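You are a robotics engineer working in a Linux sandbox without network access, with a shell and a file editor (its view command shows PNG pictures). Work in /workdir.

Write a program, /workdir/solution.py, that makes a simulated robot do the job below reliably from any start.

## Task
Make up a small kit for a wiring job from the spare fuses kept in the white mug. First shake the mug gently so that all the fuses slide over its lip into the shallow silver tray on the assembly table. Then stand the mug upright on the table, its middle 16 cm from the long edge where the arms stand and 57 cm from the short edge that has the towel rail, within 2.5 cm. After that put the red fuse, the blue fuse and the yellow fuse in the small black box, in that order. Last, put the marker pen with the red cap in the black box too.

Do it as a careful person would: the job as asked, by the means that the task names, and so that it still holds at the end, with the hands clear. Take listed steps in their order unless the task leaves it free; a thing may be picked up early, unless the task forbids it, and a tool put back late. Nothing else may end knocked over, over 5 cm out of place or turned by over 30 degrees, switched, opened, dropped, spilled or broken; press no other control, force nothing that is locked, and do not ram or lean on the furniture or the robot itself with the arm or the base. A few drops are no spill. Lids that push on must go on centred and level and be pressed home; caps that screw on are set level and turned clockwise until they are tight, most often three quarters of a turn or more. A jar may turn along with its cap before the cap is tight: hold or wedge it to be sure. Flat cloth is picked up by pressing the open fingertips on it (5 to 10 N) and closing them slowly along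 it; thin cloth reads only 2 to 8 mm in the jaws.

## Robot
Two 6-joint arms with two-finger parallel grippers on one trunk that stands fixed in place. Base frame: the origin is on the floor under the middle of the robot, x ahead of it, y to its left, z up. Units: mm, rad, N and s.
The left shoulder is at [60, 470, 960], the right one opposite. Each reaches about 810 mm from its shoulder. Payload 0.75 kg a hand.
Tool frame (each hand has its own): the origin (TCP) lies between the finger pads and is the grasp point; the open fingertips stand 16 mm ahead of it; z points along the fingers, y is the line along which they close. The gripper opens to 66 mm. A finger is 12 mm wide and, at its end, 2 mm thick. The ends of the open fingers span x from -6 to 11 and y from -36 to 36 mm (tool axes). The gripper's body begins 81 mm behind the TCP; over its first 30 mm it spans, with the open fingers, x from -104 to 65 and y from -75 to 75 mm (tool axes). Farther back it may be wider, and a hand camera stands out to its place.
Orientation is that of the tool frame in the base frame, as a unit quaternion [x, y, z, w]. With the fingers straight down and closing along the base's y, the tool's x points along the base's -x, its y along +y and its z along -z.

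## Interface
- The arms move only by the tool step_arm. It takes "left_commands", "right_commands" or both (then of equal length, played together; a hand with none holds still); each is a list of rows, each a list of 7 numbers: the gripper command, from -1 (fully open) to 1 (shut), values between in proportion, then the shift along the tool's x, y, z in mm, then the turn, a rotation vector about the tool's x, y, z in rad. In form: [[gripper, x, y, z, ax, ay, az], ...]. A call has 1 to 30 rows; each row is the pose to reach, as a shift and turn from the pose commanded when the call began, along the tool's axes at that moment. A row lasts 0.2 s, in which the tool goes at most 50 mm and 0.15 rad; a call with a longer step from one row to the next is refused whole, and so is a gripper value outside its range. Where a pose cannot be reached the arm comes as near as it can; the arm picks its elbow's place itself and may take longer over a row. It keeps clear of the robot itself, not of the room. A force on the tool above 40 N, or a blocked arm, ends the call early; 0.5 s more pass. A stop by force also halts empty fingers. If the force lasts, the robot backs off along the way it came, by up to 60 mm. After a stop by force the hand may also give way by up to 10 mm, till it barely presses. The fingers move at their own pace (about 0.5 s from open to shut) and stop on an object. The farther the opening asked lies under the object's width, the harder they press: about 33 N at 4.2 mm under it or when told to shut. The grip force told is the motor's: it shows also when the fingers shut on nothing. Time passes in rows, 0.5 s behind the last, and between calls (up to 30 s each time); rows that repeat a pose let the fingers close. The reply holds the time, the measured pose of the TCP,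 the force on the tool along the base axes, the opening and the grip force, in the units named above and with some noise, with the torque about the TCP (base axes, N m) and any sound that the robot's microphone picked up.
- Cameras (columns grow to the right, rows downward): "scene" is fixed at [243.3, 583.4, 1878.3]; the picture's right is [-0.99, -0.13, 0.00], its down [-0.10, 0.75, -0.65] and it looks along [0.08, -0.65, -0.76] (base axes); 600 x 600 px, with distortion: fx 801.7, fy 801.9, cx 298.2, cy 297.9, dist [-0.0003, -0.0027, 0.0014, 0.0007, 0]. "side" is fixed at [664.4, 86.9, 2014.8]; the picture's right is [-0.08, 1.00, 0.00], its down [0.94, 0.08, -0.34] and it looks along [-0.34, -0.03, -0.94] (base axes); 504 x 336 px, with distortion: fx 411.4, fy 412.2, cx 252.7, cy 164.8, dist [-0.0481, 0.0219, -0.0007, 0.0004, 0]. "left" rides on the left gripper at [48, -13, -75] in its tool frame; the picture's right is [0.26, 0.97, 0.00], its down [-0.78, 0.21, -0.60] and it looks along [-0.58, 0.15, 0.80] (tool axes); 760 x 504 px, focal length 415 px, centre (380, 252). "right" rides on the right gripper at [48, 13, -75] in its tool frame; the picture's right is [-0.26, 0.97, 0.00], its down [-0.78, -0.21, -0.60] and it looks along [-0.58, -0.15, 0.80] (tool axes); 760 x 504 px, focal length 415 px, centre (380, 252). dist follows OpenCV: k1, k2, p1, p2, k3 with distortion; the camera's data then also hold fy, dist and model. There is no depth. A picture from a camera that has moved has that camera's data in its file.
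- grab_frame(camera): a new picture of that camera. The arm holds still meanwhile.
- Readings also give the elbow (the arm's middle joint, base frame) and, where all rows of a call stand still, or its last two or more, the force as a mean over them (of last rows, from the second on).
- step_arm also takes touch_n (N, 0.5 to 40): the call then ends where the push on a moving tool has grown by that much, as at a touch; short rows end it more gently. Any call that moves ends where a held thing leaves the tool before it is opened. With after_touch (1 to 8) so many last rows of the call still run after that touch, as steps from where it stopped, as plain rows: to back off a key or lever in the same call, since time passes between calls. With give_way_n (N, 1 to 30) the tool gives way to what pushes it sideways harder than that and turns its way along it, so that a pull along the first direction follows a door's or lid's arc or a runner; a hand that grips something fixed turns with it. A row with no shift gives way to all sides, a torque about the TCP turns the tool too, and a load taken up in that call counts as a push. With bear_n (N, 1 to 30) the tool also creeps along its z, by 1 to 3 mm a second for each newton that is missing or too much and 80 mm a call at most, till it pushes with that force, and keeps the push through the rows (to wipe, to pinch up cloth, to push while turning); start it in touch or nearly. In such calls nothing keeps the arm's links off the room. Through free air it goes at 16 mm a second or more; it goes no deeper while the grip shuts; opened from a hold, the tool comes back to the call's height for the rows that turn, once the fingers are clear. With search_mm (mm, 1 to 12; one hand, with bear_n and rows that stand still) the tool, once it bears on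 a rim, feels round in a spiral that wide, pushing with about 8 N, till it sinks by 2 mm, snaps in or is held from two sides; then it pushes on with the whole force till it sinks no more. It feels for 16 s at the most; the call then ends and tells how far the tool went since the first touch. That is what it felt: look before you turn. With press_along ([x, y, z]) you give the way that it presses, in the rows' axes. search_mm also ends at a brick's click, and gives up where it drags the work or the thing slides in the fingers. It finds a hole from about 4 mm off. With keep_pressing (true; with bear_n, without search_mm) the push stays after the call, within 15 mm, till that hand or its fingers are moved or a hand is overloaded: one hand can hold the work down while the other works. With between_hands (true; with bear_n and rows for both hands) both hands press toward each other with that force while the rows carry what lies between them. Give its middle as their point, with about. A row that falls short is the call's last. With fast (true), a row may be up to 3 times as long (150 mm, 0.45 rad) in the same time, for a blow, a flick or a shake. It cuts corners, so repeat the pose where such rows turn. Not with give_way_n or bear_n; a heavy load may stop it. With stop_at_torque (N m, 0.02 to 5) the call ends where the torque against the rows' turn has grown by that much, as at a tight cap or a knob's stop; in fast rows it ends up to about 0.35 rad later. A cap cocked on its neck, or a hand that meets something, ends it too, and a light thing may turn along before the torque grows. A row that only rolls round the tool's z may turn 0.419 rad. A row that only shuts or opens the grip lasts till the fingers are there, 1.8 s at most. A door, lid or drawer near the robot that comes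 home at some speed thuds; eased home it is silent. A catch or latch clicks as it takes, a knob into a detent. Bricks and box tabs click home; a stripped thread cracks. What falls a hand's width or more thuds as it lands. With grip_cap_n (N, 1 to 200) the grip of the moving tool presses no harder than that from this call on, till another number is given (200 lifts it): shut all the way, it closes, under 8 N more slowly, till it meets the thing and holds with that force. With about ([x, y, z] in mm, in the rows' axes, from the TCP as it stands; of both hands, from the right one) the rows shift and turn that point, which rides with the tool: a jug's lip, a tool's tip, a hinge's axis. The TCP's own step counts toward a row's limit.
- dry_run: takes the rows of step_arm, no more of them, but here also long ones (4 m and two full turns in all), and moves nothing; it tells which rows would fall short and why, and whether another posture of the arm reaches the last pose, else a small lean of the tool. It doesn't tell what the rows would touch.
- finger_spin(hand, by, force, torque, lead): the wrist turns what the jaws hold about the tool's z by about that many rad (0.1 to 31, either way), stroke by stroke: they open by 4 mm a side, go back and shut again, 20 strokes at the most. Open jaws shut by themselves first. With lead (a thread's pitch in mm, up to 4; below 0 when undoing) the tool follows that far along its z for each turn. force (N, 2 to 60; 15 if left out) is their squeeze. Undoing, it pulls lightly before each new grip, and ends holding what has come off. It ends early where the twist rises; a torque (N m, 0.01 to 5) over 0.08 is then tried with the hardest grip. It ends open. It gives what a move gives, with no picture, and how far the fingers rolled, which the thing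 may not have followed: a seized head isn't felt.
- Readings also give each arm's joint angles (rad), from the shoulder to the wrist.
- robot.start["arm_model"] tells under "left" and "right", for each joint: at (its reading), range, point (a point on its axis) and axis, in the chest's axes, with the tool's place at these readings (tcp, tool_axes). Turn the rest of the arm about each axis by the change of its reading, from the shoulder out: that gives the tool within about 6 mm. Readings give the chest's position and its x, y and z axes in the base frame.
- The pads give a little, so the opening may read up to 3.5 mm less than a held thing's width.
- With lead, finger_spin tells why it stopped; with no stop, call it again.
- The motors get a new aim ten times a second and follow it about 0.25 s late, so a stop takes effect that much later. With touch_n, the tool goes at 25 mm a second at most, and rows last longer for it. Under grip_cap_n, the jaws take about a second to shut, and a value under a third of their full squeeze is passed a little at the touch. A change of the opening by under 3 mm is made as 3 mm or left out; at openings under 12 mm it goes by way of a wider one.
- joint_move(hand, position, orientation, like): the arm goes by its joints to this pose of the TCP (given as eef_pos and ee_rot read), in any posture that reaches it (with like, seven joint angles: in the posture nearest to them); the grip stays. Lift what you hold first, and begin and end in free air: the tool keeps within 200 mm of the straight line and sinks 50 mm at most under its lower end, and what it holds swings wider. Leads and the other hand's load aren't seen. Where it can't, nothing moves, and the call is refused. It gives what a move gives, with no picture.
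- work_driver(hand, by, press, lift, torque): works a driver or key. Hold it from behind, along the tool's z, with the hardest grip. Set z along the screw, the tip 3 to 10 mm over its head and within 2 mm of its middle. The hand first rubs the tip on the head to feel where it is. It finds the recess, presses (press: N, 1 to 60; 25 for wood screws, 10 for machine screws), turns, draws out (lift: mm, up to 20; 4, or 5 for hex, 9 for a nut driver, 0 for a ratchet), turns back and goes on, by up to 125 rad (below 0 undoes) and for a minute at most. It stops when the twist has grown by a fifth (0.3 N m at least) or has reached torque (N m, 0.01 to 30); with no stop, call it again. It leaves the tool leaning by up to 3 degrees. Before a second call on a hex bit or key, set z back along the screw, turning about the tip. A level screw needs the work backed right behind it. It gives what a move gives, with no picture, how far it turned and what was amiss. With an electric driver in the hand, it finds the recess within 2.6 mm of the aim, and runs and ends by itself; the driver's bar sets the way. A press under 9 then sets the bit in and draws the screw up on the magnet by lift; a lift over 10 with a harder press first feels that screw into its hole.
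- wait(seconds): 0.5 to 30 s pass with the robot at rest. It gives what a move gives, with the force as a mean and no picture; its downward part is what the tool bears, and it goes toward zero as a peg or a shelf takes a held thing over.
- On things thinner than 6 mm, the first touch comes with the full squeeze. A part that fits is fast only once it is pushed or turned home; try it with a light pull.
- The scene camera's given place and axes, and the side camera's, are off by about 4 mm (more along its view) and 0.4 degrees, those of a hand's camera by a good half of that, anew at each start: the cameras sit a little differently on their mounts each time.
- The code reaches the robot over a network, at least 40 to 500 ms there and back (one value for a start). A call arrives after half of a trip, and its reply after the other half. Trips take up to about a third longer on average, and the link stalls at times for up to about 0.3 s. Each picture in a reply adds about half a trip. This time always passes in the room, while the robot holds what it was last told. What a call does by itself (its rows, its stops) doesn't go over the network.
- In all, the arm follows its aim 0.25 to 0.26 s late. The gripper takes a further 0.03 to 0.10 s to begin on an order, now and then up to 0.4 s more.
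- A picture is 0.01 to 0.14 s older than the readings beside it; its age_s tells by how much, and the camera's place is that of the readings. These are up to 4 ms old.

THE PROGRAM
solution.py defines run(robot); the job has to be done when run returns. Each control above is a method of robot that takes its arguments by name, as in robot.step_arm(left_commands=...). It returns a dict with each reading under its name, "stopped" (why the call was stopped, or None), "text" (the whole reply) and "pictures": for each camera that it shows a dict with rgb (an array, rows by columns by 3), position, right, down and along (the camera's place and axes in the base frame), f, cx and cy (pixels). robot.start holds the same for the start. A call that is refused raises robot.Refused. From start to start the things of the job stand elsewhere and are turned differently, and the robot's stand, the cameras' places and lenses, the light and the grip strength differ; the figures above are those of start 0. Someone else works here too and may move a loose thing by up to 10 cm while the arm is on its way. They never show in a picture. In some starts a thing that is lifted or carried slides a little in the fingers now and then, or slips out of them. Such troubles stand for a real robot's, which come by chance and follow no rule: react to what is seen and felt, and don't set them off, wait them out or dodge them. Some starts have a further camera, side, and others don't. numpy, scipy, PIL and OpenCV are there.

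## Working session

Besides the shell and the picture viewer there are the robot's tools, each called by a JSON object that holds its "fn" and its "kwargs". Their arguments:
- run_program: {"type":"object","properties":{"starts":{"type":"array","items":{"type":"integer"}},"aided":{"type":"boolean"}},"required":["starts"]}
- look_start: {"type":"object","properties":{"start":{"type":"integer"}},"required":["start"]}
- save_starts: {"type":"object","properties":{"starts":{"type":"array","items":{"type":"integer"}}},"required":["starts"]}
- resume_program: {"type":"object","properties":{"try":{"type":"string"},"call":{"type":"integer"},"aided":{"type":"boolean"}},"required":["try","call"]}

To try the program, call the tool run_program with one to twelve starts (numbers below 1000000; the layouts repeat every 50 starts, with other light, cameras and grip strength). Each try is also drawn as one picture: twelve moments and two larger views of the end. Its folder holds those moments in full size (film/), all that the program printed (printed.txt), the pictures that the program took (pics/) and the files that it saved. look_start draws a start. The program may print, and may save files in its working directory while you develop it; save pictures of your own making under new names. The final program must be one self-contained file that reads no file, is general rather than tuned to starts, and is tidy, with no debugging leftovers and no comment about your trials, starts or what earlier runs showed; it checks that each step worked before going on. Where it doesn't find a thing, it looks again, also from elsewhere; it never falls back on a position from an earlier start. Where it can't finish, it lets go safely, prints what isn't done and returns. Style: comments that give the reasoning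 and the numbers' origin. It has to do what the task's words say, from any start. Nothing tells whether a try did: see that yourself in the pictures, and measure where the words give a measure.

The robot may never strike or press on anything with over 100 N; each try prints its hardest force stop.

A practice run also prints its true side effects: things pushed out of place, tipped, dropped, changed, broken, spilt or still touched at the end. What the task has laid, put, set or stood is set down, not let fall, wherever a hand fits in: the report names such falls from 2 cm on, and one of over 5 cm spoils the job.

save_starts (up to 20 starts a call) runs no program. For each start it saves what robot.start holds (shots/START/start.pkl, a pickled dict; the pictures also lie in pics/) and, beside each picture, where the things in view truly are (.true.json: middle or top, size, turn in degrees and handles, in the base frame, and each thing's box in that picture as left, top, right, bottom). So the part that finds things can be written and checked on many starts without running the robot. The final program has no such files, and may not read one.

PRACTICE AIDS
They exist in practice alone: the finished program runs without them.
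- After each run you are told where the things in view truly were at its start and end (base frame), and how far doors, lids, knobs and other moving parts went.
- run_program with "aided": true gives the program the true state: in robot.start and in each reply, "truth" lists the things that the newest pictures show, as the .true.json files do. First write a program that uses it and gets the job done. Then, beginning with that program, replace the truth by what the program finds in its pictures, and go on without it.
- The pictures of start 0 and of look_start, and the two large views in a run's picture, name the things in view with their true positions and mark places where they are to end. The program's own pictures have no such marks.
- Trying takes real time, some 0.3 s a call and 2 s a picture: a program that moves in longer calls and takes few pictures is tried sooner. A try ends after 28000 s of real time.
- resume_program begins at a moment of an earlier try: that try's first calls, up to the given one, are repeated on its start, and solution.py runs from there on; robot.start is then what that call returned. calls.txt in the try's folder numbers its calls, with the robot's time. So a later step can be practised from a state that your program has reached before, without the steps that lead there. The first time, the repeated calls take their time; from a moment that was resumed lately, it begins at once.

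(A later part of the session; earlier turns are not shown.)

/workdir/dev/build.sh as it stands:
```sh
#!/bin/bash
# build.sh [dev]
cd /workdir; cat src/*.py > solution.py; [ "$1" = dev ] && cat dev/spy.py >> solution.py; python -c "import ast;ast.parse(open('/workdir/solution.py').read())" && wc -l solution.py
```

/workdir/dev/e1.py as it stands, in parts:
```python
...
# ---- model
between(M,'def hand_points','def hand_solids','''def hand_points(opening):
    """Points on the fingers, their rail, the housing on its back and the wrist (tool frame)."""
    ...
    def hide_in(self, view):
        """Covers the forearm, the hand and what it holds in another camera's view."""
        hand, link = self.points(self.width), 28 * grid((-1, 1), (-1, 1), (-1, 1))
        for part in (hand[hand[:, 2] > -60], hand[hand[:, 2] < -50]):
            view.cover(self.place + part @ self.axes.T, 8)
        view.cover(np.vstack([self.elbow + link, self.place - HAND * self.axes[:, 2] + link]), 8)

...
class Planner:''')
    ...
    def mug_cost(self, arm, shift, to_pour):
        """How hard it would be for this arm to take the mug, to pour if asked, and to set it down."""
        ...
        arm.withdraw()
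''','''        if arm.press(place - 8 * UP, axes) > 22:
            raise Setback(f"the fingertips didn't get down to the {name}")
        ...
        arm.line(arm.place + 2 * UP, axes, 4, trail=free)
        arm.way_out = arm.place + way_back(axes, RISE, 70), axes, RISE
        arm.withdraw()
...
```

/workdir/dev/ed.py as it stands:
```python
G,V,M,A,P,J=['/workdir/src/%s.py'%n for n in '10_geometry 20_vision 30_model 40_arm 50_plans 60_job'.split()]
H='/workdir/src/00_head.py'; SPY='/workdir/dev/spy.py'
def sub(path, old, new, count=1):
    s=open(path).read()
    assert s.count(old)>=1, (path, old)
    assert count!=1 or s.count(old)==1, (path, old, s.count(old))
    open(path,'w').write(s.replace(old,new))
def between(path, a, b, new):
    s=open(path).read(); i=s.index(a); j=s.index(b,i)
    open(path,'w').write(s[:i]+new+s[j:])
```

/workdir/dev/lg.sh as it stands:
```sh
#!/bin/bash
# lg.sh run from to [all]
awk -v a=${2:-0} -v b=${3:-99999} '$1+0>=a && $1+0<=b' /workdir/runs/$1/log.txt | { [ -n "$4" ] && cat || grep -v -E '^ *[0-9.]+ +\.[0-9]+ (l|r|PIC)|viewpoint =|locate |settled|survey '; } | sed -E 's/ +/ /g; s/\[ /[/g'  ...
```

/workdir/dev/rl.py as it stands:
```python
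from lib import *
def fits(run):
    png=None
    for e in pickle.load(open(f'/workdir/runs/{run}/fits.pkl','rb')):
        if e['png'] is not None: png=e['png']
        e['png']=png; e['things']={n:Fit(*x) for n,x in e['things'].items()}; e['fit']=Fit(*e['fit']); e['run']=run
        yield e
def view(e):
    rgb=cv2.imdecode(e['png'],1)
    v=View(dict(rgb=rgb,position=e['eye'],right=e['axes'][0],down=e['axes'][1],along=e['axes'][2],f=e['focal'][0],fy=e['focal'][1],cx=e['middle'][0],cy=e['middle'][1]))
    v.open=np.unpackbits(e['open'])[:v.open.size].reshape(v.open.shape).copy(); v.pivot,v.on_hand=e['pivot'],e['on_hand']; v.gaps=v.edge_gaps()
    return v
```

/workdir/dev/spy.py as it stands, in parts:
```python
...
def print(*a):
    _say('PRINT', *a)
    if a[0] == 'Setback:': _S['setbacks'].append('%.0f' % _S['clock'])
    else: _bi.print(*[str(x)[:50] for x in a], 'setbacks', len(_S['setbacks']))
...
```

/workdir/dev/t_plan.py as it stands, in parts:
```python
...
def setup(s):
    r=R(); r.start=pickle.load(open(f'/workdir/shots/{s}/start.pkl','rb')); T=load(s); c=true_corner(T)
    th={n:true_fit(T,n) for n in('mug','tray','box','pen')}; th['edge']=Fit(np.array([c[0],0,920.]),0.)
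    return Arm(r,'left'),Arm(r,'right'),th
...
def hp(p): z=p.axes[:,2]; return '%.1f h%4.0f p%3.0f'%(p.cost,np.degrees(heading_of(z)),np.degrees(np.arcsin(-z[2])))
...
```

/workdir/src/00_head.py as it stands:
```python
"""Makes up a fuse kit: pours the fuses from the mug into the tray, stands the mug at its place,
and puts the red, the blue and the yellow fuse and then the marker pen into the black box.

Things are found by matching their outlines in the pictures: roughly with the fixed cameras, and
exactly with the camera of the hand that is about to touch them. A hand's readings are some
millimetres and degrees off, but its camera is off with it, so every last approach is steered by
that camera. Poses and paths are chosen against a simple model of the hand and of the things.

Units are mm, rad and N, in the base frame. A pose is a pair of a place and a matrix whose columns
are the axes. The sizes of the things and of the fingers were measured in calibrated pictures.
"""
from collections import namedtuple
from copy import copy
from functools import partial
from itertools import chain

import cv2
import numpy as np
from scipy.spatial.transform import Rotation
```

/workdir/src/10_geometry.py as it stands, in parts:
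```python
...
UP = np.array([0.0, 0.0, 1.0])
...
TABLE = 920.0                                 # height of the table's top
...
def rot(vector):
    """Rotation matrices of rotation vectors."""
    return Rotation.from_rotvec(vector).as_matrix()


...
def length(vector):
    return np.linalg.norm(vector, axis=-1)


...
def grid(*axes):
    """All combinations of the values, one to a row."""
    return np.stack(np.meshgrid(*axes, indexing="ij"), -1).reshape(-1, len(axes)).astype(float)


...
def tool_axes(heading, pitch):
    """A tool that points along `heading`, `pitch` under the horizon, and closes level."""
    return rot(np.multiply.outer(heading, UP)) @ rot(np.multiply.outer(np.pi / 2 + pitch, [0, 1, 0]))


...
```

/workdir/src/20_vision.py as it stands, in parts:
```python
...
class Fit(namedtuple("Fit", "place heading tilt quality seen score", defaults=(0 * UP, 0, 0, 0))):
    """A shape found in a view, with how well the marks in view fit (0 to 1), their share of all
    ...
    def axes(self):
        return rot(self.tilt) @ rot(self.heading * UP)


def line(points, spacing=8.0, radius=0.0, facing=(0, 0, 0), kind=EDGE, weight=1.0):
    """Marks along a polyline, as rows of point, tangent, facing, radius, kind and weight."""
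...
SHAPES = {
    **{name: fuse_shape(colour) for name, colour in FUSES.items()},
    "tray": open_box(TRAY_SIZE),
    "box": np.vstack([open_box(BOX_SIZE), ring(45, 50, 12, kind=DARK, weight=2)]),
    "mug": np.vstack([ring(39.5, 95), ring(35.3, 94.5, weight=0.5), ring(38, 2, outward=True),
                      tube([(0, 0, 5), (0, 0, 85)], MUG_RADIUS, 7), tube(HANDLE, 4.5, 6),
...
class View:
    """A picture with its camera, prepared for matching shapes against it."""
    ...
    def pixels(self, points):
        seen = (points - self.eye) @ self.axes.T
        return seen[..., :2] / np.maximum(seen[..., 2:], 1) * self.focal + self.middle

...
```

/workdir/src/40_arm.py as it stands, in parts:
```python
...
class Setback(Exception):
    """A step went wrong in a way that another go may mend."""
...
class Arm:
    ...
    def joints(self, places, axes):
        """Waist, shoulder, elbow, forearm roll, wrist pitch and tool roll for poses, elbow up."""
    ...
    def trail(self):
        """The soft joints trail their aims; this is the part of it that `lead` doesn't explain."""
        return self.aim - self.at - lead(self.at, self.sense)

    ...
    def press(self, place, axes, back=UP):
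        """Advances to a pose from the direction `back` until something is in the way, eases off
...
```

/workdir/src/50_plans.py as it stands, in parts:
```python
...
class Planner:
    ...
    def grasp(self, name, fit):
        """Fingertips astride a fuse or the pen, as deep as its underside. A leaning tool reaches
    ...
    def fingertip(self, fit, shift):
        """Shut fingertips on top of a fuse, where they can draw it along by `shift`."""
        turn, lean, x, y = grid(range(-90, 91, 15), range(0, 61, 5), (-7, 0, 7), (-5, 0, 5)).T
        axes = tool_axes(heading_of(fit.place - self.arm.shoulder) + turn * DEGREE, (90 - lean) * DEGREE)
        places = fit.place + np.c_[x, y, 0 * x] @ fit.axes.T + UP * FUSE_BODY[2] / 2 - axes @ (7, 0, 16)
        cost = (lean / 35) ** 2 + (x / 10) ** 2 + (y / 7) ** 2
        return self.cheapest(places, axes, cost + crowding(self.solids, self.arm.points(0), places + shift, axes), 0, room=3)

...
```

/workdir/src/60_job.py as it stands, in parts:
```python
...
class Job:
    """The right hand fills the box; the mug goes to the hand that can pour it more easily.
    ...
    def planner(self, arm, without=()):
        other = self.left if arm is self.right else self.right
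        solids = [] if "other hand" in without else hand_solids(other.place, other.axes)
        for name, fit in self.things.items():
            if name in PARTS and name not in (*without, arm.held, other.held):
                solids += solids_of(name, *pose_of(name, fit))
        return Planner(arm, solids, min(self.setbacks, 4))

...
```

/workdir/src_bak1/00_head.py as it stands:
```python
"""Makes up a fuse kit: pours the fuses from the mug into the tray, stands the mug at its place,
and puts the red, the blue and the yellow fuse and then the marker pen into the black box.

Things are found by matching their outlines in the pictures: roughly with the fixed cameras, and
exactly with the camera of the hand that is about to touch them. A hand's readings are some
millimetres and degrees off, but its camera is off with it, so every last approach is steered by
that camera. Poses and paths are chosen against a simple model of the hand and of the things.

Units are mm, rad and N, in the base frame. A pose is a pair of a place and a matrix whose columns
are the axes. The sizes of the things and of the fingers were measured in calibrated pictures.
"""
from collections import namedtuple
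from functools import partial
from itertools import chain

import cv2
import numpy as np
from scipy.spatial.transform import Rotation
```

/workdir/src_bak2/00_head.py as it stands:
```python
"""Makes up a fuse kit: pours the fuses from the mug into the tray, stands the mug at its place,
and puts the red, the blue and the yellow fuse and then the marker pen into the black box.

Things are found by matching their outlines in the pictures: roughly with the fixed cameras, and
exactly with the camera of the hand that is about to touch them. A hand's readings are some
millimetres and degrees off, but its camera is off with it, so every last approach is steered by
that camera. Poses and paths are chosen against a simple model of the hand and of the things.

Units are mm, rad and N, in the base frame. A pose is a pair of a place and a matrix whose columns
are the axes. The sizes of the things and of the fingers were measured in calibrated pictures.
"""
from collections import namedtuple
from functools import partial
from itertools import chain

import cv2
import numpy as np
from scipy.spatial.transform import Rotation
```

```bash
cd /workdir/dev && cat > e2.py <<'E'
from ed import *
between(J,'        if arm.press(place - 8 * UP, axes) > 22:','        arm.way_out = arm.place + way_back','''        if arm.press(place - 8 * UP, axes) > 16:
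            raise Setback(f"the fingertips didn't get down to the {name}")
        free = arm.trail()
        arm.line(arm.place - 7 * UP, axes, 4)    # that presses with some 7 N
        arm.line(arm.place + shift, axes, 4)
        arm.line(arm.place + 2 * UP, axes, 4, trail=free)
''')
sub(J,'''[] if "other hand" in without else hand_solids''','hand_solids')
E
python e2.py; cd ..; W=150 dev/lg.sh 017_start8 484 720 | grep -E "TRUE f|take |put |drop =|grasp =|fingertip =|Setback|press =" | cut -c1-150 | head -70
```

```text
 484.3 TRUE fuses [([436.0, -330.0, 928.0], 105.0, 180), ([405.0, 46.0, 928.0], 162.0, 180), ([443.0, 36.0, 928.0], -22.0, 0)]
 490.8 TRUE fuses [([436.0, -330.0, 928.0], 105.0, 180), ([405.0, 46.0, 928.0], 162.0, 180), ([443.0, 36.0, 928.0], -22.0, 0)]
 490.8 grasp = Plan(20.8 at [405.2 45.9 939.1] h 65 p 60 open 45) 
 490.8 grasp = Plan(3.8 at [445.9 36.4 938.7] h 73 p 60 open 37) 
 490.8 grasp = Plan(19.4 at [407.3 50.4 939.1] h 65 p 60 open 45) 
 490.8 fingertip = Plan(7.0 at [408.4 48.4 947.5] h 86 p 50 open 0) 
 490.8 grasp = Plan(46.9 at [393. 48.8 936.5] h -5 p 30 open 40) 
 490.8 grasp = Plan(102.9 at [435.7 40.6 938.3] h -10 p 50 open 40) 
 490.8 grasp = Plan(19.6 at [404.3 44.1 938.8] h 65 p 50 open 45) 
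 490.8 fingertip = Plan(92.0 at [401.4 56. 946.3] h -20 p 40 open 0) 
 490.8 take right blue fuse Plan(20.8 at [405.2 45.9 939.1] h 65 p 60 open 45)
 512.9 press = 29.3 | off [1.7 -4.7 29.4]
 512.9 PRINT Setback: a finger landed beside the blue fuse on something else
 525.6 TRUE fuses [([436.0, -330.0, 928.0], 105.0, 180), ([402.0, 49.0, 928.0], 161.0, 180), ([440.0, 39.0, 928.0], -23.0, 0)]
 532.8 TRUE fuses [([436.0, -330.0, 928.0], 105.0, 180), ([402.0, 49.0, 928.0], 161.0, 180), ([440.0, 39.0, 928.0], -23.0, 0)]
 532.8 grasp = Plan(1.0 at [405.2 37.8 944.5] h 3 p 55 open 24) 
 532.8 grasp = Plan(13.9 at [439.4 34.4 931.6] h -114 p 50 open 37) 
 532.8 grasp = Plan(1.0 at [412.9 38.8 945.6] h 11 p 50 open 24) 
 532.8 fingertip = Plan(1.8 at [407.4 40.1 958.9] h 86 p 50 open 0) 
 532.8 grasp = Plan(43.5 at [402.6 45.3 941.7] h -183 p 50 open 24) 
 532.8 grasp = Plan(97.0 at [434.8 45.3 932.8] h -197 p 60 open 40) 
 532.8 grasp = Plan(1.0 at [412.9 38.8 945.6] h 11 p 50 open 24) 
 532.8 fingertip = Plan(39.8 at [398. 48.7 956.2] h -21 p 30 open 0) 
 532.8 take right blue fuse Plan(1.0 at [405.2 37.8 944.5] h 3 p 55 open 24)
 550.8 PRINT Setback: the blue fuse isn't where it was
 563.0 TRUE fuses [([436.0, -330.0, 928.0], 105.0, 180), ([402.0, 49.0, 928.0], 161.0, 180), ([440.0, 39.0, 928.0], -23.0, 0)]
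 568.9 TRUE fuses [([436.0, -330.0, 928.0], 105.0, 180), ([402.0, 49.0, 928.0], 161.0, 180), ([440.0, 39.0, 928.0], -23.0, 0)]
 568.9 grasp = Plan(17.9 at [401. 48.9 937.7] h 64 p 50 open 45) 
 568.9 grasp = Plan(2.7 at [442.6 42.3 938.2] h 75 p 50 open 37) 
 568.9 grasp = Plan(17.1 at [401.9 50.7 938. ] h 64 p 60 open 45) 
 568.9 fingertip = Plan(8.6 at [404.5 56.5 946.7] h 57 p 60 open 0) 
 568.9 grasp = Plan(51.1 at [394.9 53.2 935.4] h -5 p 30 open 40) 
 568.9 grasp = Plan(84.7 at [431.6 43.3 938.2] h -8 p 50 open 40) 
 568.9 grasp = Plan(16.8 at [403.2 53.4 937.7] h 64 p 50 open 45) 
 568.9 fingertip = Plan(68.6 at [397.8 58.8 945. ] h -5 p 40 open 0) 
 568.9 take right yellow fuse Plan(2.7 at [442.6 42.3 938.2] h 75 p 50 open 37)
 596.1 press = 2.3 | off [0.4 -0.8 2.2]
 602.4 put right tray
 602.4 drop = Plan(18.4 at [449.9 29.3 943.7] h 66 p 45 open 36) 
 621.5 press = -0.3 | off [0.2 -0.1 -0.3]
 633.7 TRUE fuses [([436.0, -330.0, 928.0], 105.0, 180), ([404.0, 52.0, 928.0], 161.0, 180), ([451.0, 24.0, 928.0], -24.0, 0)]
 639.9 TRUE fuses [([436.0, -330.0, 928.0], 105.0, 180), ([404.0, 52.0, 928.0], 161.0, 180), ([451.0, 24.0, 928.0], -24.0, 0)]
 639.9 grasp = Plan(13.9 at [408.2 61.8 937.5] h 65 p 50 open 45) 
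 639.9 grasp = Plan(1.4 at [454.5 30.6 936.3] h 64 p 60 open 45) 
 639.9 grasp = Plan(13.7 at [403.9 52.8 937.5] h 65 p 50 open 45) 
 639.9 fingertip = Plan(2.0 at [408. 57.1 946.3] h 87 p 50 open 0) 
 639.9 grasp = Plan(54.4 at [391.3 57.5 933.3] h -184 p 50 open 40) 
 639.9 grasp = Plan(90.1 at [443.6 31.5 936. ] h -19 p 50 open 40) 
 639.9 grasp = Plan(13.2 at [406.9 59.1 937.8] h 65 p 60 open 45) 
 639.9 fingertip = Plan(60.4 at [400.5 62.6 945.2] h -5 p 40 open 0) 
 639.9 take right yellow fuse Plan(1.4 at [454.5 30.6 936.3] h 64 p 60 open 45)
 668.5 press = 2.4 | off [0.9 0.1 2.6]
 674.9 put right tray
 674.9 drop = Plan(16.5 at [438.8 3.3 940.9] h 66 p 60 open 36) 
 693.7 press = 0.6 | off [0.7 0.2 0.6]
 704.7 TRUE fuses [([436.0, -330.0, 928.0], 105.0, 180), ([406.0, 52.0, 928.0], 160.0, 180), ([441.0, -1.0, 928.0], -22.0, 0)]
 710.9 TRUE fuses [([436.0, -330.0, 928.0], 105.0, 180), ([406.0, 52.0, 928.0], 160.0, 180), ([441.0, -1.0, 928.0], -22.0, 0)]
 710.9 grasp = Plan(15.1 at [405.6 55.7 942.7] h 62 p 50 open 45) 
 710.9 fingertip = Plan(2.1 at [407.8 55.4 950.8] h 87 p 50 open 0) 
 710.9 grasp = Plan(70.1 at [394.8 56.2 936.9] h -187 p 40 open 40) 
 710.9 fingertip = Plan(110.0 at [397.8 61.2 948.1] h -5 p 30 open 0) 
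```

```bash
cd /workdir/dev && cat t_fuse2.py; cat > t_col.py <<'E'
from rl import *
ims=[]
for run in sorted(glob.glob('/workdir/runs/01[157]_start*')):
    run=run.split('/')[-1]
    try: es=[e for e in fits(run) if e['f']=='find_fuse']
    except Exception as x: print(run,'no',str(x)[:40]); continue
    done=set()
    for e in es:
        if e['name'] in done or length((e['fit'].place-e['things']['tray'].place)[:2])>90: continue
        done.add(e['name']); v=view(e); f=e['fit']; t=e['things']['tray']
        px=v.pixels(t.place+grid(np.linspace(-60,60,13),np.linspace(-35,35,8),[4])@rot(t.heading*UP).T).astype(int); px=px[(px>0).all(1)&(px<[760,504]).all(1)]
        fl=v.logs[px[:,1],px[:,0]]; 
        m=SHAPES[e['name']]; m=m[m[:,10]>0]; p=v.pixels(f.place+m[:,:3]@f.axes.T).astype(int); l=v.logs[p[:,1],p[:,0]]
        r,g,b=l.T; val={'red':r-g-abs(g-b),'blu':b-r,'yel':g-b}[e['name'][:3]]; R,Gg,B=fl.T; ref={'red':R-Gg-abs(Gg-B),'blu':B-R,'yel':Gg-B}[e['name'][:3]]
        print(run,e['name'][:3],'q %.2f'%f.quality,'val p50 %.2f p85 %.2f'%tuple(np.percentile(val,[50,85])),'floor p50 %.2f p90 %.2f'%tuple(np.percentile(ref,[50,90])),'light %.0f'%np.exp(np.median(l)))
E
python t_col.py | grep -E "blu|no"
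```

```text
from rl import *
for run in sys.argv[1:]:
  for e in fits(run):
    if e['f']!='find_fuse': continue
    th=e['things']; cont=min(SIZES,key=lambda c:length(th[c].place-e['fit'].place)); t=th[cont]
    if not e['T']['fuses']: continue
    c=e['fit'].place+6*e['fit'].axes[:,1]; o=min(e['T']['fuses'],key=lambda o:length(o['centre']-c))
    if 'all' not in sys.argv[0] and min(o['tilt'],180-o['tilt'])<3 and length(e['fit'].tilt)<.15: continue
    v=view(e); t0=time.time(); f=find_fuse(v,e['name'],room_in(cont,t))
    T=dict(e['T']); off=t.place-true_fit(T,cont).place
    d=lambda f:'%s tilt %3.0f q %.2f s %.2f'%(f.place+6*f.axes[:,1]-o['centre']-off,np.degrees(length(f.tilt)),f.quality,f.score)
    print(run,e['n'],e['name'][0],cont,'true',o['tilt'],o['centre'][2],'old',d(e['fit']),'| new',d(f),'%.1fs'%(time.time()-t0),flush=True)
011_start0 no [Errno 2] No such file or directory: '/w
011_start1 no [Errno 2] No such file or directory: '/w
011_start17 no [Errno 2] No such file or directory: '/w
011_start2 no [Errno 2] No such file or directory: '/w
011_start34 no [Errno 2] No such file or directory: '/w
011_start4 no [Errno 2] No such file or directory: '/w
011_start5 no [Errno 2] No such file or directory: '/w
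011_start6 no [Errno 2] No such file or directory: '/w
015_start3 blu q 0.96 val p50 0.01 p85 0.69 floor p50 -0.00 p90 0.01 light 225
015_start4 blu q 0.71 val p50 0.14 p85 0.35 floor p50 -0.03 p90 -0.02 light 84
017_start17 no Ran out of input
017_start34 no Ran out of input
017_start4 no Ran out of input
017_start5 no Ran out of input
017_start7 no Ran out of input
017_start8 no Ran out of input
```

```bash
cd /workdir/dev && cat > t_job.py <<'E'
from t_plan import *
for s in eval(sys.argv[1]):
    L,Rr,th=setup(s); j=Job(L.robot); j.things=th; t0=time.time()
    for a in j.arms: a.place,a.axes=np.r_[300,a.shoulder[1],TABLE+240],tool_axes(0,np.pi/2); a.at=a.joints(a.place,a.axes)
    c=[j.mug_cost(a,np.array([7.,0,0]),True) for a in j.arms]; c2=[j.mug_cost(a,np.array([7.,0,0]),False) for a in j.arms]
    t1=time.time(); f=Fit(th['tray'].place+[30,20,8],0.3); p=j.planner(j.right).fingertip(f,np.array([-25.,-15,0])); t2=time.time(); g=j.planner(j.right).grasp('red fuse',f)
    v=View(L.robot.start['pictures']['scene']); j.left.hide_in(v)
    print(s,'pour %.1f %.1f'%tuple(c),'stand %.1f %.1f'%tuple(c2),'%.1fs'%(t1-t0),'tip',hp(p),'%.1fs'%(t2-t1),'grasp',hp(g),'%.1fs'%(time.time()-t2),flush=True)
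E
export OMP_NUM_THREADS=1 OPENBLAS_NUM_THREADS=1; python t_job.py "[0,1,2,5,8,17,19,28,34,38]"; ./build.sh dev
```

```text
0 pour 11.9 5.3 stand 0.0 0.0 0.6s tip 0.9 h  39 p 60 0.2s grasp 1.8 h  17 p 60 0.6s
1 pour 14.0 3.4 stand 0.0 0.0 0.6s tip 1.0 h  24 p 55 0.2s grasp 1.9 h  10 p 60 0.6s
2 pour 0.4 3.7 stand 0.0 0.0 0.6s tip 0.8 h  55 p 60 0.2s grasp 2.5 h 100 p 60 0.6s
5 pour 5.9 14.0 stand 0.0 0.9 0.6s tip 0.6 h  43 p 65 0.2s grasp 1.4 h  17 p 60 0.6s
8 pour 3.5 5.6 stand 0.0 0.0 0.6s tip 1.1 h  49 p 55 0.2s grasp 6.4 h  31 p 50 0.5s
17 pour 6.2 379.4 stand 0.0 113.3 0.6s tip 3.6 h  42 p 45 0.2s grasp 14.4 h  31 p 40 0.5s
19 pour 4.8 4.8 stand 0.0 0.0 0.6s tip 0.7 h  43 p 60 0.2s grasp 1.8 h  24 p 60 0.6s
28 pour 4.6 14.5 stand 0.0 0.9 0.6s tip 1.7 h  60 p 45 0.2s grasp 3.3 h  17 p 40 0.6s
34 pour 5.3 1638.6 stand 0.0 959.3 0.6s tip 29.1 h  29 p 35 0.2s grasp 21.8 h  24 p 30 0.6s
38 pour 5.4 712.6 stand 0.0 242.6 0.6s tip 3.1 h  44 p 45 0.2s grasp 7.1 h  24 p 40 0.7s
1474 solution.py
```

{"fn": "run_program", "kwargs": {"starts": [0,1,17,34,8,38,28,2,10,20,47,19], "aided": true}}

```text
start 0: the program ran to its end; ended at 554 s after 250 calls; force stops 0; side effects: none; picture: runs/018_start0/film.png
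truly, at the start (base frame, mm): mug middle [462.0, 80.0, 967.0], turned 180.0 degrees; parts tray middle [520.0, -98.0, 935.0], turned -94.0 degrees; assembly table top [732.0, -273.0, 920.0], turned -90.0 degrees; fuse middle [482.0, 68.0, 931.0], turned -90.0 degrees; parts tray middle [389.0, -360.0, 947.0], turned -6.0 degrees; fuse middle [482.0, 95.0, 943.0], turned -98.0 degrees; marker pen middle [365.0, -116.0, 929.0], turned 88.0 degrees; radiator cap middle [620.0, 385.0, 935.0], turned -10.0 degrees; cap tester pump handle middle [706.0, 470.0, 1063.0], turned to -0.0 degrees (shut 0.0, open 35.0); fuel injector middle [625.0, -220.0, 995.0], turned -90.0 degrees
truly, at the end (base frame, mm): mug middle [471.0, 88.0, 967.0], turned 157.0 degrees; parts tray middle [520.0, -98.0, 935.0], turned -93.0 degrees; assembly table top [732.0, -273.0, 920.0], turned -90.0 degrees; fuse middle [388.0, -347.0, 928.0], turned 31.0 degrees; parts tray middle [389.0, -361.0, 947.0], turned -6.0 degrees; fuse middle [398.0, -385.0, 928.0], turned -71.0 degrees; fuse middle [425.0, -346.0, 928.0], turned 99.0 degrees; marker pen middle [392.0, -355.0, 940.0], turned 132.0 degrees; sponge middle [635.0, -450.0, 936.0]; radiator cap middle [620.0, 385.0, 935.0], turned -10.0 degrees; cap tester pump handle middle [706.0, 470.0, 1063.0], turned to -0.0 degrees (shut 0.0, open 35.0); fuel injector middle [625.0, -220.0, 995.0], turned -90.0 degrees
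truly, parts that move: cap tester pump handle turns from 0 (shut) to 35 (open) degrees: -0 at the start, -0 to -0 on the way, -0 at the end; cap tester bleed button slides from 0 (shut) to 6 (open) mm: -0 at the start, -0 to -0 on the way, -0 at the end; ring filer crank turns from 0 (shut) to 360 (open) degrees: 0 at the start, 0 to 0 on the way, 0 at the end
All done. setbacks 1
RESULT mug axis [8.5 0.6] cpu 103 setbacks 1

start 1: the program ran to its end; ended at 750 s after 361 calls; force stops 0; side effects: none; picture: runs/018_start1/film.png
truly, at the start (base frame, mm): mug middle [412.0, 30.0, 967.0], turned 180.0 degrees; parts tray middle [477.0, -122.0, 935.0], turned 92.0 degrees; assembly table top [682.0, -323.0, 920.0], turned -90.0 degrees; fuse middle [432.0, 18.0, 931.0], turned -90.0 degrees; parts tray middle [406.0, -349.0, 947.0], turned 73.0 degrees; fuse middle [432.0, 45.0, 943.0], turned -98.0 degrees; marker pen middle [292.0, -158.0, 929.0], turned -84.0 degrees; cap tester pump handle middle [656.0, 420.0, 1063.0], turned to -0.0 degrees (shut 0.0, open 35.0); radiator cap middle [570.0, 335.0, 935.0], turned -10.0 degrees; fuel injector middle [575.0, -270.0, 995.0], turned -90.0 degrees; cap tester bleed button middle [634.0, 464.0, 941.0], slid to -0.0 (shut 0.0, open 6.0); spanner middle [575.0, -80.0, 923.0], turned -86.0 degrees
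truly, at the end (base frame, mm): mug middle [421.0, 134.0, 967.0], turned 160.0 degrees; parts tray middle [482.0, -117.0, 935.0], turned 91.0 degrees; assembly table top [682.0, -323.0, 920.0], turned -90.0 degrees; fuse middle [410.0, -354.0, 928.0], turned 166.0 degrees; parts tray middle [407.0, -351.0, 947.0], turned 74.0 degrees; fuse middle [406.0, -320.0, 928.0], turned 169.0 degrees; fuse middle [418.0, -393.0, 928.0], turned 22.0 degrees; marker pen middle [413.0, -358.0, 941.0], turned -146.0 degrees; sponge middle [585.0, -500.0, 936.0]; cap tester pump handle middle [656.0, 420.0, 1063.0], turned to -0.0 degrees (shut 0.0, open 35.0); radiator cap middle [570.0, 335.0, 935.0], turned -10.0 degrees; fuel injector middle [575.0, -270.0, 995.0], turned -90.0 degrees; cap tester bleed button middle [634.0, 464.0, 941.0], slid to -0.0 (shut 0.0, open 6.0); piston middle [670.0, -380.0, 972.0], turned -70.0 degrees
truly, parts that move: cap tester pump handle turns from 0 (shut) to 35 (open) degrees: -0 at the start, -0 to -0 on the way, -0 at the end; cap tester bleed button slides from 0 (shut) to 6 (open) mm: -0 at the start, -0 to -0 on the way, -0 at the end; cap tester clamp turns from -80 (shut) to 0 (open) degrees: -80 at the start, -80 to -80 on the way, -80 at the end; ring filer crank turns from 0 (shut) to 360 (open) degrees: 0 at the start, 0 to 0 on the way, 0 at the end
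All done. setbacks 3
RESULT mug axis [ 8.9 97.5] cpu 145 setbacks 3

start 17: the program ran to its end; ended at 878 s after 387 calls; force stops 0; side effects: none; picture: runs/018_start17/film.png
truly, at the start (base frame, mm): mug middle [512.0, 130.0, 967.0], turned -180.0 degrees; parts tray middle [558.0, -14.0, 935.0], turned 175.0 degrees; assembly table top [783.0, -223.0, 920.0], turned -90.0 degrees; fuse middle [532.0, 118.0, 931.0], turned -90.0 degrees; parts tray middle [451.0, -207.0, 947.0], turned -31.0 degrees; fuse middle [532.0, 145.0, 943.0], turned -98.0 degrees; marker pen middle [410.0, -23.0, 929.0], turned -71.0 degrees; sponge middle [685.0, -400.0, 936.0]
truly, at the end (base frame, mm): mug middle [525.0, 119.0, 967.0], turned -170.0 degrees; parts tray middle [558.0, -14.0, 935.0], turned 176.0 degrees; assembly table top [783.0, -223.0, 920.0], turned -90.0 degrees; fuse middle [444.0, -190.0, 928.0], turned 131.0 degrees; parts tray middle [451.0, -207.0, 947.0], turned -31.0 degrees; fuse middle [454.0, -223.0, 928.0], turned -156.0 degrees; fuse middle [481.0, -202.0, 940.0], turned -100.0 degrees; marker pen middle [448.0, -205.0, 941.0], turned -74.0 degrees
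truly, parts that move: cap tester bleed button slides from 0 (shut) to 6 (open) mm: -0 at the start, -0 to -0 on the way, -0 at the end; ring filer crank turns from 0 (shut) to 360 (open) degrees: 0 at the start, 0 to 0 on the way, 0 at the end
All done. setbacks 4
RESULT mug axis [12.7 -7.7] cpu 165 setbacks 4

start 34: the program ran to its end; ended at 798 s after 336 calls; force stops 0; side effects: none; picture: runs/018_start34/film.png
truly, at the start (base frame, mm): mug middle [562.0, 180.0, 967.0], turned -180.0 degrees; parts tray middle [567.0, 22.0, 935.0], turned -76.0 degrees; assembly table top [832.0, -173.0, 920.0], turned -90.0 degrees; fuse middle [582.0, 168.0, 931.0], turned -90.0 degrees; parts tray middle [581.0, -200.0, 947.0], turned -83.0 degrees; fuse middle [582.0, 193.0, 936.0], turned -90.0 degrees; fuse middle [582.0, 195.0, 943.0], turned -98.0 degrees; marker pen middle [450.0, -45.0, 929.0], turned 75.0 degrees
truly, at the end (base frame, mm): mug middle [571.0, 184.0, 967.0], turned -153.0 degrees; parts tray middle [555.0, 18.0, 935.0], turned -71.0 degrees; assembly table top [832.0, -173.0, 920.0], turned -90.0 degrees; fuse middle [569.0, -13.0, 928.0], turned 82.0 degrees; parts tray middle [581.0, -200.0, 947.0], turned -83.0 degrees; fuse middle [577.0, 50.0, 928.0], turned -71.0 degrees; fuse middle [586.0, 21.0, 928.0], turned -69.0 degrees; marker pen middle [450.0, -45.0, 929.0], turned 75.0 degrees
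truly, parts that move: cap tester pump handle turns from 0 (shut) to 35 (open) degrees: -0 at the start, -0 to -0 on the way, -0 at the end; cap tester bleed button slides from 0 (shut) to 6 (open) mm: -0 at the start, -0 to -0 on the way, -0 at the end; ring filer crank turns from 0 (shut) to 360 (open) degrees: 0 at the start, 0 to 0 on the way, 0 at the end
Not done: put the red fuse in the box; put the blu setbacks 7
RESULT mug axis [ 7.9 12.6] cpu 147 setbacks 7

start 8: the program ran to its end; ended at 581 s after 251 calls; force stops 0; side effects: none; picture: runs/018_start8/film.png
truly, at the start (base frame, mm): mug middle [412.0, 130.0, 967.0], turned -180.0 degrees; parts tray middle [452.0, -1.0, 935.0], turned -17.0 degrees; assembly table top [682.0, -223.0, 920.0], turned -90.0 degrees; fuse middle [432.0, 118.0, 931.0], turned -90.0 degrees; parts tray middle [436.0, -316.0, 947.0], turned 162.0 degrees; fuse middle [432.0, 143.0, 936.0], turned -90.0 degrees; fuse middle [432.0, 145.0, 943.0], turned -98.0 degrees; marker pen middle [326.0, -153.0, 929.0], turned -170.0 degrees; sponge middle [585.0, -400.0, 936.0]; fuel injector middle [575.0, -170.0, 995.0], turned -90.0 degrees; spanner middle [575.0, 20.0, 923.0], turned -86.0 degrees
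truly, at the end (base frame, mm): mug middle [420.0, 124.0, 967.0], turned -156.0 degrees; parts tray middle [452.0, -1.0, 935.0], turned -17.0 degrees; assembly table top [682.0, -223.0, 920.0], turned -90.0 degrees; fuse middle [445.0, -335.0, 928.0], turned 96.0 degrees; parts tray middle [436.0, -315.0, 947.0], turned 162.0 degrees; fuse middle [449.0, -279.0, 934.0], turned -14.0 degrees; fuse middle [447.0, -300.0, 928.0], turned -11.0 degrees; marker pen middle [434.0, -313.0, 941.0], turned 120.0 degrees; radiator cap middle [579.0, 432.0, 935.0], turned 2.0 degrees; sponge middle [585.0, -400.0, 936.0]; cap tester pump handle middle [656.0, 520.0, 1063.0], turned to -0.0 degrees (shut 0.0, open 35.0); cap tester bleed button middle [634.0, 564.0, 941.0], slid to -0.0 (shut 0.0, open 6.0); fuel injector middle [575.0, -170.0, 995.0], turned -90.0 degrees
truly, parts that move: cap tester pump handle turns from 0 (shut) to 35 (open) degrees: -0 at the start, -0 to -0 on the way, -0 at the end; cap tester bleed button slides from 0 (shut) to 6 (open) mm: -0 at the start, -0 to -0 on the way, -0 at the end; ring filer crank turns from 0 (shut) to 360 (open) degrees: 0 at the start, 0 to 0 on the way, 0 at the end; cap tester clamp turns from -80 (shut) to 0 (open) degrees: -80 at the start, -80 to -80 on the way, -80 at the end; tare button slides from 0 (shut) to 6 (open) mm: -0 at the start, -0 to -0 on the way, -0 at the end
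All done. setbacks 2
RESULT mug axis [7.4 1.7] cpu 108 setbacks 2

start 38: the program ran to its end; ended at 930 s after 464 calls; force stops 0; side effects: none; picture: runs/018_start38/film.png
truly, at the start (base frame, mm): mug middle [462.0, 180.0, 967.0], turned -180.0 degrees; parts tray middle [535.0, 3.0, 935.0], turned -89.0 degrees; assembly table top [732.0, -173.0, 920.0], turned -90.0 degrees; fuse middle [482.0, 168.0, 931.0], turned -90.0 degrees; parts tray middle [421.0, -217.0, 947.0], turned -17.0 degrees; fuse middle [482.0, 193.0, 936.0], turned -90.0 degrees; fuse middle [482.0, 195.0, 943.0], turned -98.0 degrees; marker pen middle [357.0, 12.0, 929.0], turned 82.0 degrees; sponge middle [635.0, -350.0, 936.0]
truly, at the end (base frame, mm): mug middle [471.0, 179.0, 967.0], turned -179.0 degrees; parts tray middle [535.0, 5.0, 935.0], turned -89.0 degrees; assembly table top [732.0, -173.0, 920.0], turned -90.0 degrees; fuse middle [426.0, -219.0, 928.0], turned 150.0 degrees; parts tray middle [422.0, -214.0, 947.0], turned -17.0 degrees; fuse middle [399.0, -202.0, 928.0], turned 150.0 degrees; fuse middle [455.0, -250.0, 928.0], turned -15.0 degrees; marker pen middle [412.0, -200.0, 963.0], turned 118.0 degrees; radiator cap middle [620.0, 485.0, 935.0], turned -10.0 degrees; sponge middle [635.0, -350.0, 936.0]; cap tester pump handle middle [706.0, 570.0, 1063.0], turned to -0.0 degrees (shut 0.0, open 35.0)
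truly, parts that move: cap tester pump handle turns from 0 (shut) to 35 (open) degrees: -0 at the start, -0 to -0 on the way, -0 at the end; cap tester bleed button slides from 0 (shut) to 6 (open) mm: -0 at the start, -0 to -0 on the way, -0 at the end; ring filer crank turns from 0 (shut) to 360 (open) degrees: 0 at the start, 0 to 0 on the way, 0 at the end
Not done: put the pen in the box; check that the m setbacks 12
RESULT mug axis [10.  -0.7] cpu 141 setbacks 12

start 28: the program ran to its end; ended at 918 s after 475 calls; force stops 0; side effects: none; picture: runs/018_start28/film.png
truly, at the start (base frame, mm): mug middle [462.0, 130.0, 967.0], turned -180.0 degrees; parts tray middle [507.0, -15.0, 935.0], turned -72.0 degrees; assembly table top [732.0, -223.0, 920.0], turned -90.0 degrees; fuse middle [482.0, 118.0, 931.0], turned -90.0 degrees; parts tray middle [485.0, -349.0, 947.0], turned 79.0 degrees; fuse middle [482.0, 143.0, 936.0], turned -90.0 degrees; fuse middle [482.0, 145.0, 943.0], turned -98.0 degrees; marker pen middle [358.0, -117.0, 929.0], turned 65.0 degrees; radiator cap middle [620.0, 435.0, 935.0], turned -10.0 degrees; sponge middle [635.0, -400.0, 936.0]; cap tester pump handle middle [706.0, 520.0, 1063.0], turned to -0.0 degrees (shut 0.0, open 35.0)
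truly, at the end (base frame, mm): mug middle [471.0, 119.0, 967.0], turned -151.0 degrees; parts tray middle [501.0, -16.0, 935.0], turned -71.0 degrees; assembly table top [732.0, -223.0, 920.0], turned -90.0 degrees; fuse middle [515.0, -356.0, 928.0], turned -95.0 degrees; parts tray middle [489.0, -345.0, 947.0], turned 80.0 degrees; fuse middle [514.0, -306.0, 928.0], turned -16.0 degrees; fuse middle [482.0, -347.0, 928.0], turned -104.0 degrees; marker pen middle [493.0, -347.0, 941.0], turned 39.0 degrees; radiator cap middle [620.0, 435.0, 935.0], turned -10.0 degrees; sponge middle [635.0, -400.0, 936.0]; cap tester pump handle middle [706.0, 520.0, 1063.0], turned to -0.0 degrees (shut 0.0, open 35.0)
truly, parts that move: cap tester pump handle turns from 0 (shut) to 35 (open) degrees: -0 at the start, -0 to -0 on the way, -0 at the end; cap tester bleed button slides from 0 (shut) to 6 (open) mm: -0 at the start, -0 to -0 on the way, -0 at the end; ring filer crank turns from 0 (shut) to 360 (open) degrees: 0 at the start, 0 to 0 on the way, 0 at the end
All done. setbacks 3
RESULT mug axis [ 7.6 -1.8] cpu 180 setbacks 3

start 2: the program ran to its end; ended at 530 s after 237 calls; force stops 0; side effects: none; picture: runs/018_start2/film.png
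truly, at the start (base frame, mm): mug middle [412.0, 130.0, 967.0], turned -180.0 degrees; parts tray middle [383.0, 21.0, 935.0], turned 179.0 degrees; assembly table top [682.0, -223.0, 920.0], turned -90.0 degrees; fuse middle [432.0, 118.0, 931.0], turned -90.0 degrees; parts tray middle [387.0, -331.0, 947.0], turned 92.0 degrees; fuse middle [432.0, 145.0, 943.0], turned -98.0 degrees; marker pen middle [327.0, -144.0, 929.0], turned -83.0 degrees; radiator cap middle [570.0, 435.0, 935.0], turned -10.0 degrees; sponge middle [585.0, -400.0, 936.0]; cap tester pump handle middle [656.0, 520.0, 1063.0], turned to -0.0 degrees (shut 0.0, open 35.0); cap tester bleed button middle [634.0, 564.0, 941.0], slid to -0.0 (shut 0.0, open 6.0); fuel injector middle [575.0, -170.0, 995.0], turned -90.0 degrees
truly, at the end (base frame, mm): mug middle [422.0, 125.0, 967.0], turned -169.0 degrees; parts tray middle [383.0, 22.0, 935.0], turned 179.0 degrees; assembly table top [682.0, -223.0, 920.0], turned -90.0 degrees; fuse middle [385.0, -327.0, 928.0], turned 100.0 degrees; parts tray middle [387.0, -330.0, 947.0], turned 92.0 degrees; fuse middle [394.0, -291.0, 928.0], turned 70.0 degrees; fuse middle [381.0, -359.0, 932.0], turned -4.0 degrees; marker pen middle [392.0, -328.0, 945.0], turned -132.0 degrees; radiator cap middle [570.0, 435.0, 935.0], turned -10.0 degrees; sponge middle [585.0, -400.0, 936.0]; cap tester pump handle middle [656.0, 520.0, 1063.0], turned to -0.0 degrees (shut 0.0, open 35.0); cap tester bleed button middle [634.0, 564.0, 941.0], slid to -0.0 (shut 0.0, open 6.0); fuel injector middle [575.0, -170.0, 995.0], turned -90.0 degrees
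truly, parts that move: cap tester pump handle turns from 0 (shut) to 35 (open) degrees: -0 at the start, -0 to -0 on the way, -0 at the end; cap tester bleed button slides from 0 (shut) to 6 (open) mm: -0 at the start, -0 to -0 on the way, -0 at the end; ring filer crank turns from 0 (shut) to 360 (open) degrees: 0 at the start, 0 to 0 on the way, 0 at the end
All done. setbacks 0
RESULT mug axis [10.7 -1.4] cpu 96 setbacks 0

start 10: the program ran to its end; ended at 844 s after 385 calls; force stops 0; side effects: none; picture: runs/018_start10/film.png
truly, at the start (base frame, mm): mug middle [412.0, 130.0, 967.0], turned -180.0 degrees; parts tray middle [452.0, -9.0, 935.0], turned 94.0 degrees; assembly table top [682.0, -223.0, 920.0], turned -90.0 degrees; fuse middle [432.0, 118.0, 931.0], turned -90.0 degrees; parts tray middle [441.0, -285.0, 947.0], turned 124.0 degrees; fuse middle [432.0, 143.0, 936.0], turned -90.0 degrees; fuse middle [432.0, 145.0, 943.0], turned -98.0 degrees; marker pen middle [297.0, 14.0, 929.0], turned 86.0 degrees; sponge middle [585.0, -400.0, 936.0]; spanner middle [575.0, 20.0, 923.0], turned -86.0 degrees; fuel injector middle [575.0, -170.0, 995.0], turned -90.0 degrees; radiator cap middle [570.0, 435.0, 935.0], turned -10.0 degrees
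truly, at the end (base frame, mm): mug middle [423.0, 120.0, 967.0], turned -153.0 degrees; parts tray middle [449.0, -8.0, 935.0], turned 95.0 degrees; assembly table top [682.0, -223.0, 920.0], turned -90.0 degrees; fuse middle [443.0, -268.0, 928.0], turned -141.0 degrees; parts tray middle [444.0, -284.0, 947.0], turned 123.0 degrees; fuse middle [450.0, -304.0, 928.0], turned -150.0 degrees; fuse middle [421.0, -249.0, 932.0], turned -140.0 degrees; marker pen middle [448.0, -278.0, 941.0], turned 82.0 degrees; radiator cap middle [570.0, 435.0, 935.0], turned -10.0 degrees; sponge middle [590.0, -398.0, 936.0]; cap tester pump handle middle [656.0, 520.0, 1063.0], turned to -0.0 degrees (shut 0.0, open 35.0); cap tester bleed button middle [634.0, 564.0, 941.0], slid to -0.0 (shut 0.0, open 6.0); fuel injector middle [575.0, -170.0, 995.0], turned -90.0 degrees
truly, parts that move: cap tester pump handle turns from 0 (shut) to 35 (open) degrees: -0 at the start, -0 to -0 on the way, -0 at the end; cap tester bleed button slides from 0 (shut) to 6 (open) mm: -0 at the start, -0 to -0 on the way, -0 at the end; ring filer crank turns from 0 (shut) to 360 (open) degrees: 0 at the start, 0 to 0 on the way, 0 at the end
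All done. setbacks 2
RESULT mug axis [ 9.9 -1.4] cpu 141 setbacks 2

start 20: the program ran to its end; ended at 451 s after 227 calls; force stops 0; side effects: none; picture: runs/018_start20/film.png
truly, at the start (base frame, mm): mug middle [362.0, 130.0, 967.0], turned -180.0 degrees; parts tray middle [430.0, -10.0, 935.0], turned -86.0 degrees; assembly table top [632.0, -223.0, 920.0], turned -90.0 degrees; fuse middle [382.0, 118.0, 931.0], turned -90.0 degrees; parts tray middle [361.0, -321.0, 947.0], turned 5.0 degrees; fuse middle [382.0, 143.0, 936.0], turned -90.0 degrees; fuse middle [382.0, 145.0, 943.0], turned -98.0 degrees; marker pen middle [263.0, 22.0, 929.0], turned 100.0 degrees; sponge middle [535.0, -400.0, 936.0]; spanner middle [525.0, 20.0, 923.0], turned -86.0 degrees; fuel injector middle [525.0, -170.0, 995.0], turned -90.0 degrees; piston middle [620.0, -280.0, 972.0], turned -70.0 degrees; test port plug middle [650.0, 75.0, 973.0], turned -90.0 degrees; fitted oil filter middle [650.0, -10.0, 1028.0], turned -90.0 degrees
truly, at the end (base frame, mm): mug middle [371.0, 138.0, 967.0], turned 168.0 degrees; parts tray middle [432.0, -8.0, 935.0], turned -87.0 degrees; assembly table top [632.0, -223.0, 920.0], turned -90.0 degrees; fuse middle [367.0, -323.0, 928.0], turned -166.0 degrees; parts tray middle [362.0, -320.0, 947.0], turned 5.0 degrees; fuse middle [399.0, -313.0, 928.0], turned 11.0 degrees; fuse middle [333.0, -294.0, 928.0], turned 38.0 degrees; marker pen middle [363.0, -321.0, 941.0], turned 48.0 degrees; sponge middle [535.0, -400.0, 936.0]; fuel injector middle [525.0, -170.0, 995.0], turned -90.0 degrees; piston middle [620.0, -280.0, 972.0], turned -70.0 degrees
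truly, parts that move: cap tester pump handle turns from 0 (shut) to 35 (open) degrees: -0 at the start, -0 to -0 on the way, -0 at the end; cap tester bleed button slides from 0 (shut) to 6 (open) mm: -0 at the start, -0 to -0 on the way, -0 at the end; ring filer crank turns from 0 (shut) to 360 (open) degrees: 0 at the start, 0 to 0 on the way, 0 at the end
All done. setbacks 0
RESULT mug axis [9.6 4. ] cpu 93 setbacks 0

start 47: the program ran to its end; ended at 818 s after 458 calls; force stops 0; side effects: none; picture: runs/018_start47/film.png
truly, at the start (base frame, mm): mug middle [412.0, 80.0, 967.0], turned 180.0 degrees; parts tray middle [411.0, -38.0, 935.0], turned 1.0 degrees; assembly table top [682.0, -273.0, 920.0], turned -90.0 degrees; fuse middle [432.0, 68.0, 931.0], turned -90.0 degrees; parts tray middle [423.0, -319.0, 947.0], turned -79.0 degrees; fuse middle [432.0, 92.0, 936.0], turned -90.0 degrees; fuse middle [432.0, 95.0, 943.0], turned -98.0 degrees; marker pen middle [308.0, -177.0, 929.0], turned -76.0 degrees; cap tester pump handle middle [656.0, 470.0, 1063.0], turned to -0.0 degrees (shut 0.0, open 35.0); radiator cap middle [570.0, 385.0, 935.0], turned -10.0 degrees; fuel injector middle [575.0, -220.0, 995.0], turned -90.0 degrees; cap tester bleed button middle [634.0, 514.0, 941.0], slid to -0.0 (shut 0.0, open 6.0); spanner middle [575.0, -30.0, 923.0], turned -86.0 degrees
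truly, at the end (base frame, mm): mug middle [422.0, 93.0, 967.0], turned 176.0 degrees; parts tray middle [414.0, -36.0, 935.0], turned 1.0 degrees; assembly table top [682.0, -273.0, 920.0], turned -90.0 degrees; fuse middle [442.0, -293.0, 940.0], turned -163.0 degrees; parts tray middle [431.0, -323.0, 947.0], turned -79.0 degrees; fuse middle [432.0, -334.0, 928.0], turned -7.0 degrees; fuse middle [418.0, -281.0, 928.0], turned -70.0 degrees; marker pen middle [431.0, -327.0, 941.0], turned -30.0 degrees; sponge middle [585.0, -450.0, 936.0]; radiator cap middle [570.0, 385.0, 935.0], turned -10.0 degrees; cap tester pump handle middle [656.0, 470.0, 1063.0], turned to -0.0 degrees (shut 0.0, open 35.0); fuel injector middle [575.0, -220.0, 995.0], turned -90.0 degrees; piston middle [670.0, -330.0, 972.0], turned -70.0 degrees
truly, parts that move: cap tester pump handle turns from 0 (shut) to 35 (open) degrees: -0 at the start, -0 to -0 on the way, -0 at the end; cap tester bleed button slides from 0 (shut) to 6 (open) mm: -0 at the start, -0 to -0 on the way, -0 at the end; ring filer crank turns from 0 (shut) to 360 (open) degrees: 0 at the start, 0 to 0 on the way, 0 at the end
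Not done: put the pen in the box; check that the m setbacks 12
RESULT mug axis [11.  11.7] cpu 144 setbacks 12

start 19: the program ran to its end; ended at 902 s after 435 calls; force stops 0; side effects: none; picture: runs/018_start19/film.png
truly, at the start (base frame, mm): mug middle [462.0, 80.0, 967.0], turned -180.0 degrees; parts tray middle [479.0, -67.0, 935.0], turned 80.0 degrees; assembly table top [732.0, -272.0, 920.0], turned -90.0 degrees; fuse middle [482.0, 68.0, 931.0], turned -90.0 degrees; parts tray middle [483.0, -317.0, 947.0], turned -81.0 degrees; fuse middle [482.0, 93.0, 936.0], turned -90.0 degrees; fuse middle [482.0, 95.0, 943.0], turned -98.0 degrees; marker pen middle [342.0, -201.0, 929.0], turned -87.0 degrees; radiator cap middle [620.0, 385.0, 935.0], turned -10.0 degrees; sponge middle [635.0, -450.0, 936.0]; cap tester pump handle middle [706.0, 470.0, 1063.0], turned to -0.0 degrees (shut 0.0, open 35.0); cap tester bleed button middle [684.0, 514.0, 941.0], slid to -0.0 (shut 0.0, open 6.0); fuel injector middle [625.0, -220.0, 995.0], turned -90.0 degrees
truly, at the end (base frame, mm): mug middle [475.0, 88.0, 967.0], turned 174.0 degrees; parts tray middle [503.0, -55.0, 935.0], turned 78.0 degrees; fuse middle [491.0, -325.0, 928.0], turned -179.0 degrees; parts tray middle [483.0, -317.0, 947.0], turned -81.0 degrees; fuse middle [483.0, 6.0, 938.0], turned -22.0 degrees; fuse middle [480.0, -90.0, 938.0], turned -91.0 degrees; marker pen middle [342.0, -201.0, 929.0], turned -87.0 degrees; sponge middle [635.0, -450.0, 936.0]; radiator cap middle [620.0, 385.0, 935.0], turned -10.0 degrees; cap tester pump handle middle [706.0, 470.0, 1063.0], turned to -0.0 degrees (shut 0.0, open 35.0); fuel injector middle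 [625.0, -220.0, 995.0], turned -90.0 degrees; cap tester bleed button middle [684.0, 514.0, 941.0], slid to -0.0 (shut 0.0, open 6.0)
truly, parts that move: cap tester pump handle turns from 0 (shut) to 35 (open) degrees: -0 at the start, -0 to -0 on the way, -0 at the end; cap tester bleed button slides from 0 (shut) to 6 (open) mm: -0 at the start, -0 to -0 on the way, -0 at the end; ring filer crank turns from 0 (shut) to 360 (open) degrees: 0 at the start, 0 to 0 on the way, 0 at the end
Not done: put the blue fuse in the box; put the ye setbacks 7
RESULT mug axis [13.9  5. ] cpu 187 setbacks 7
```

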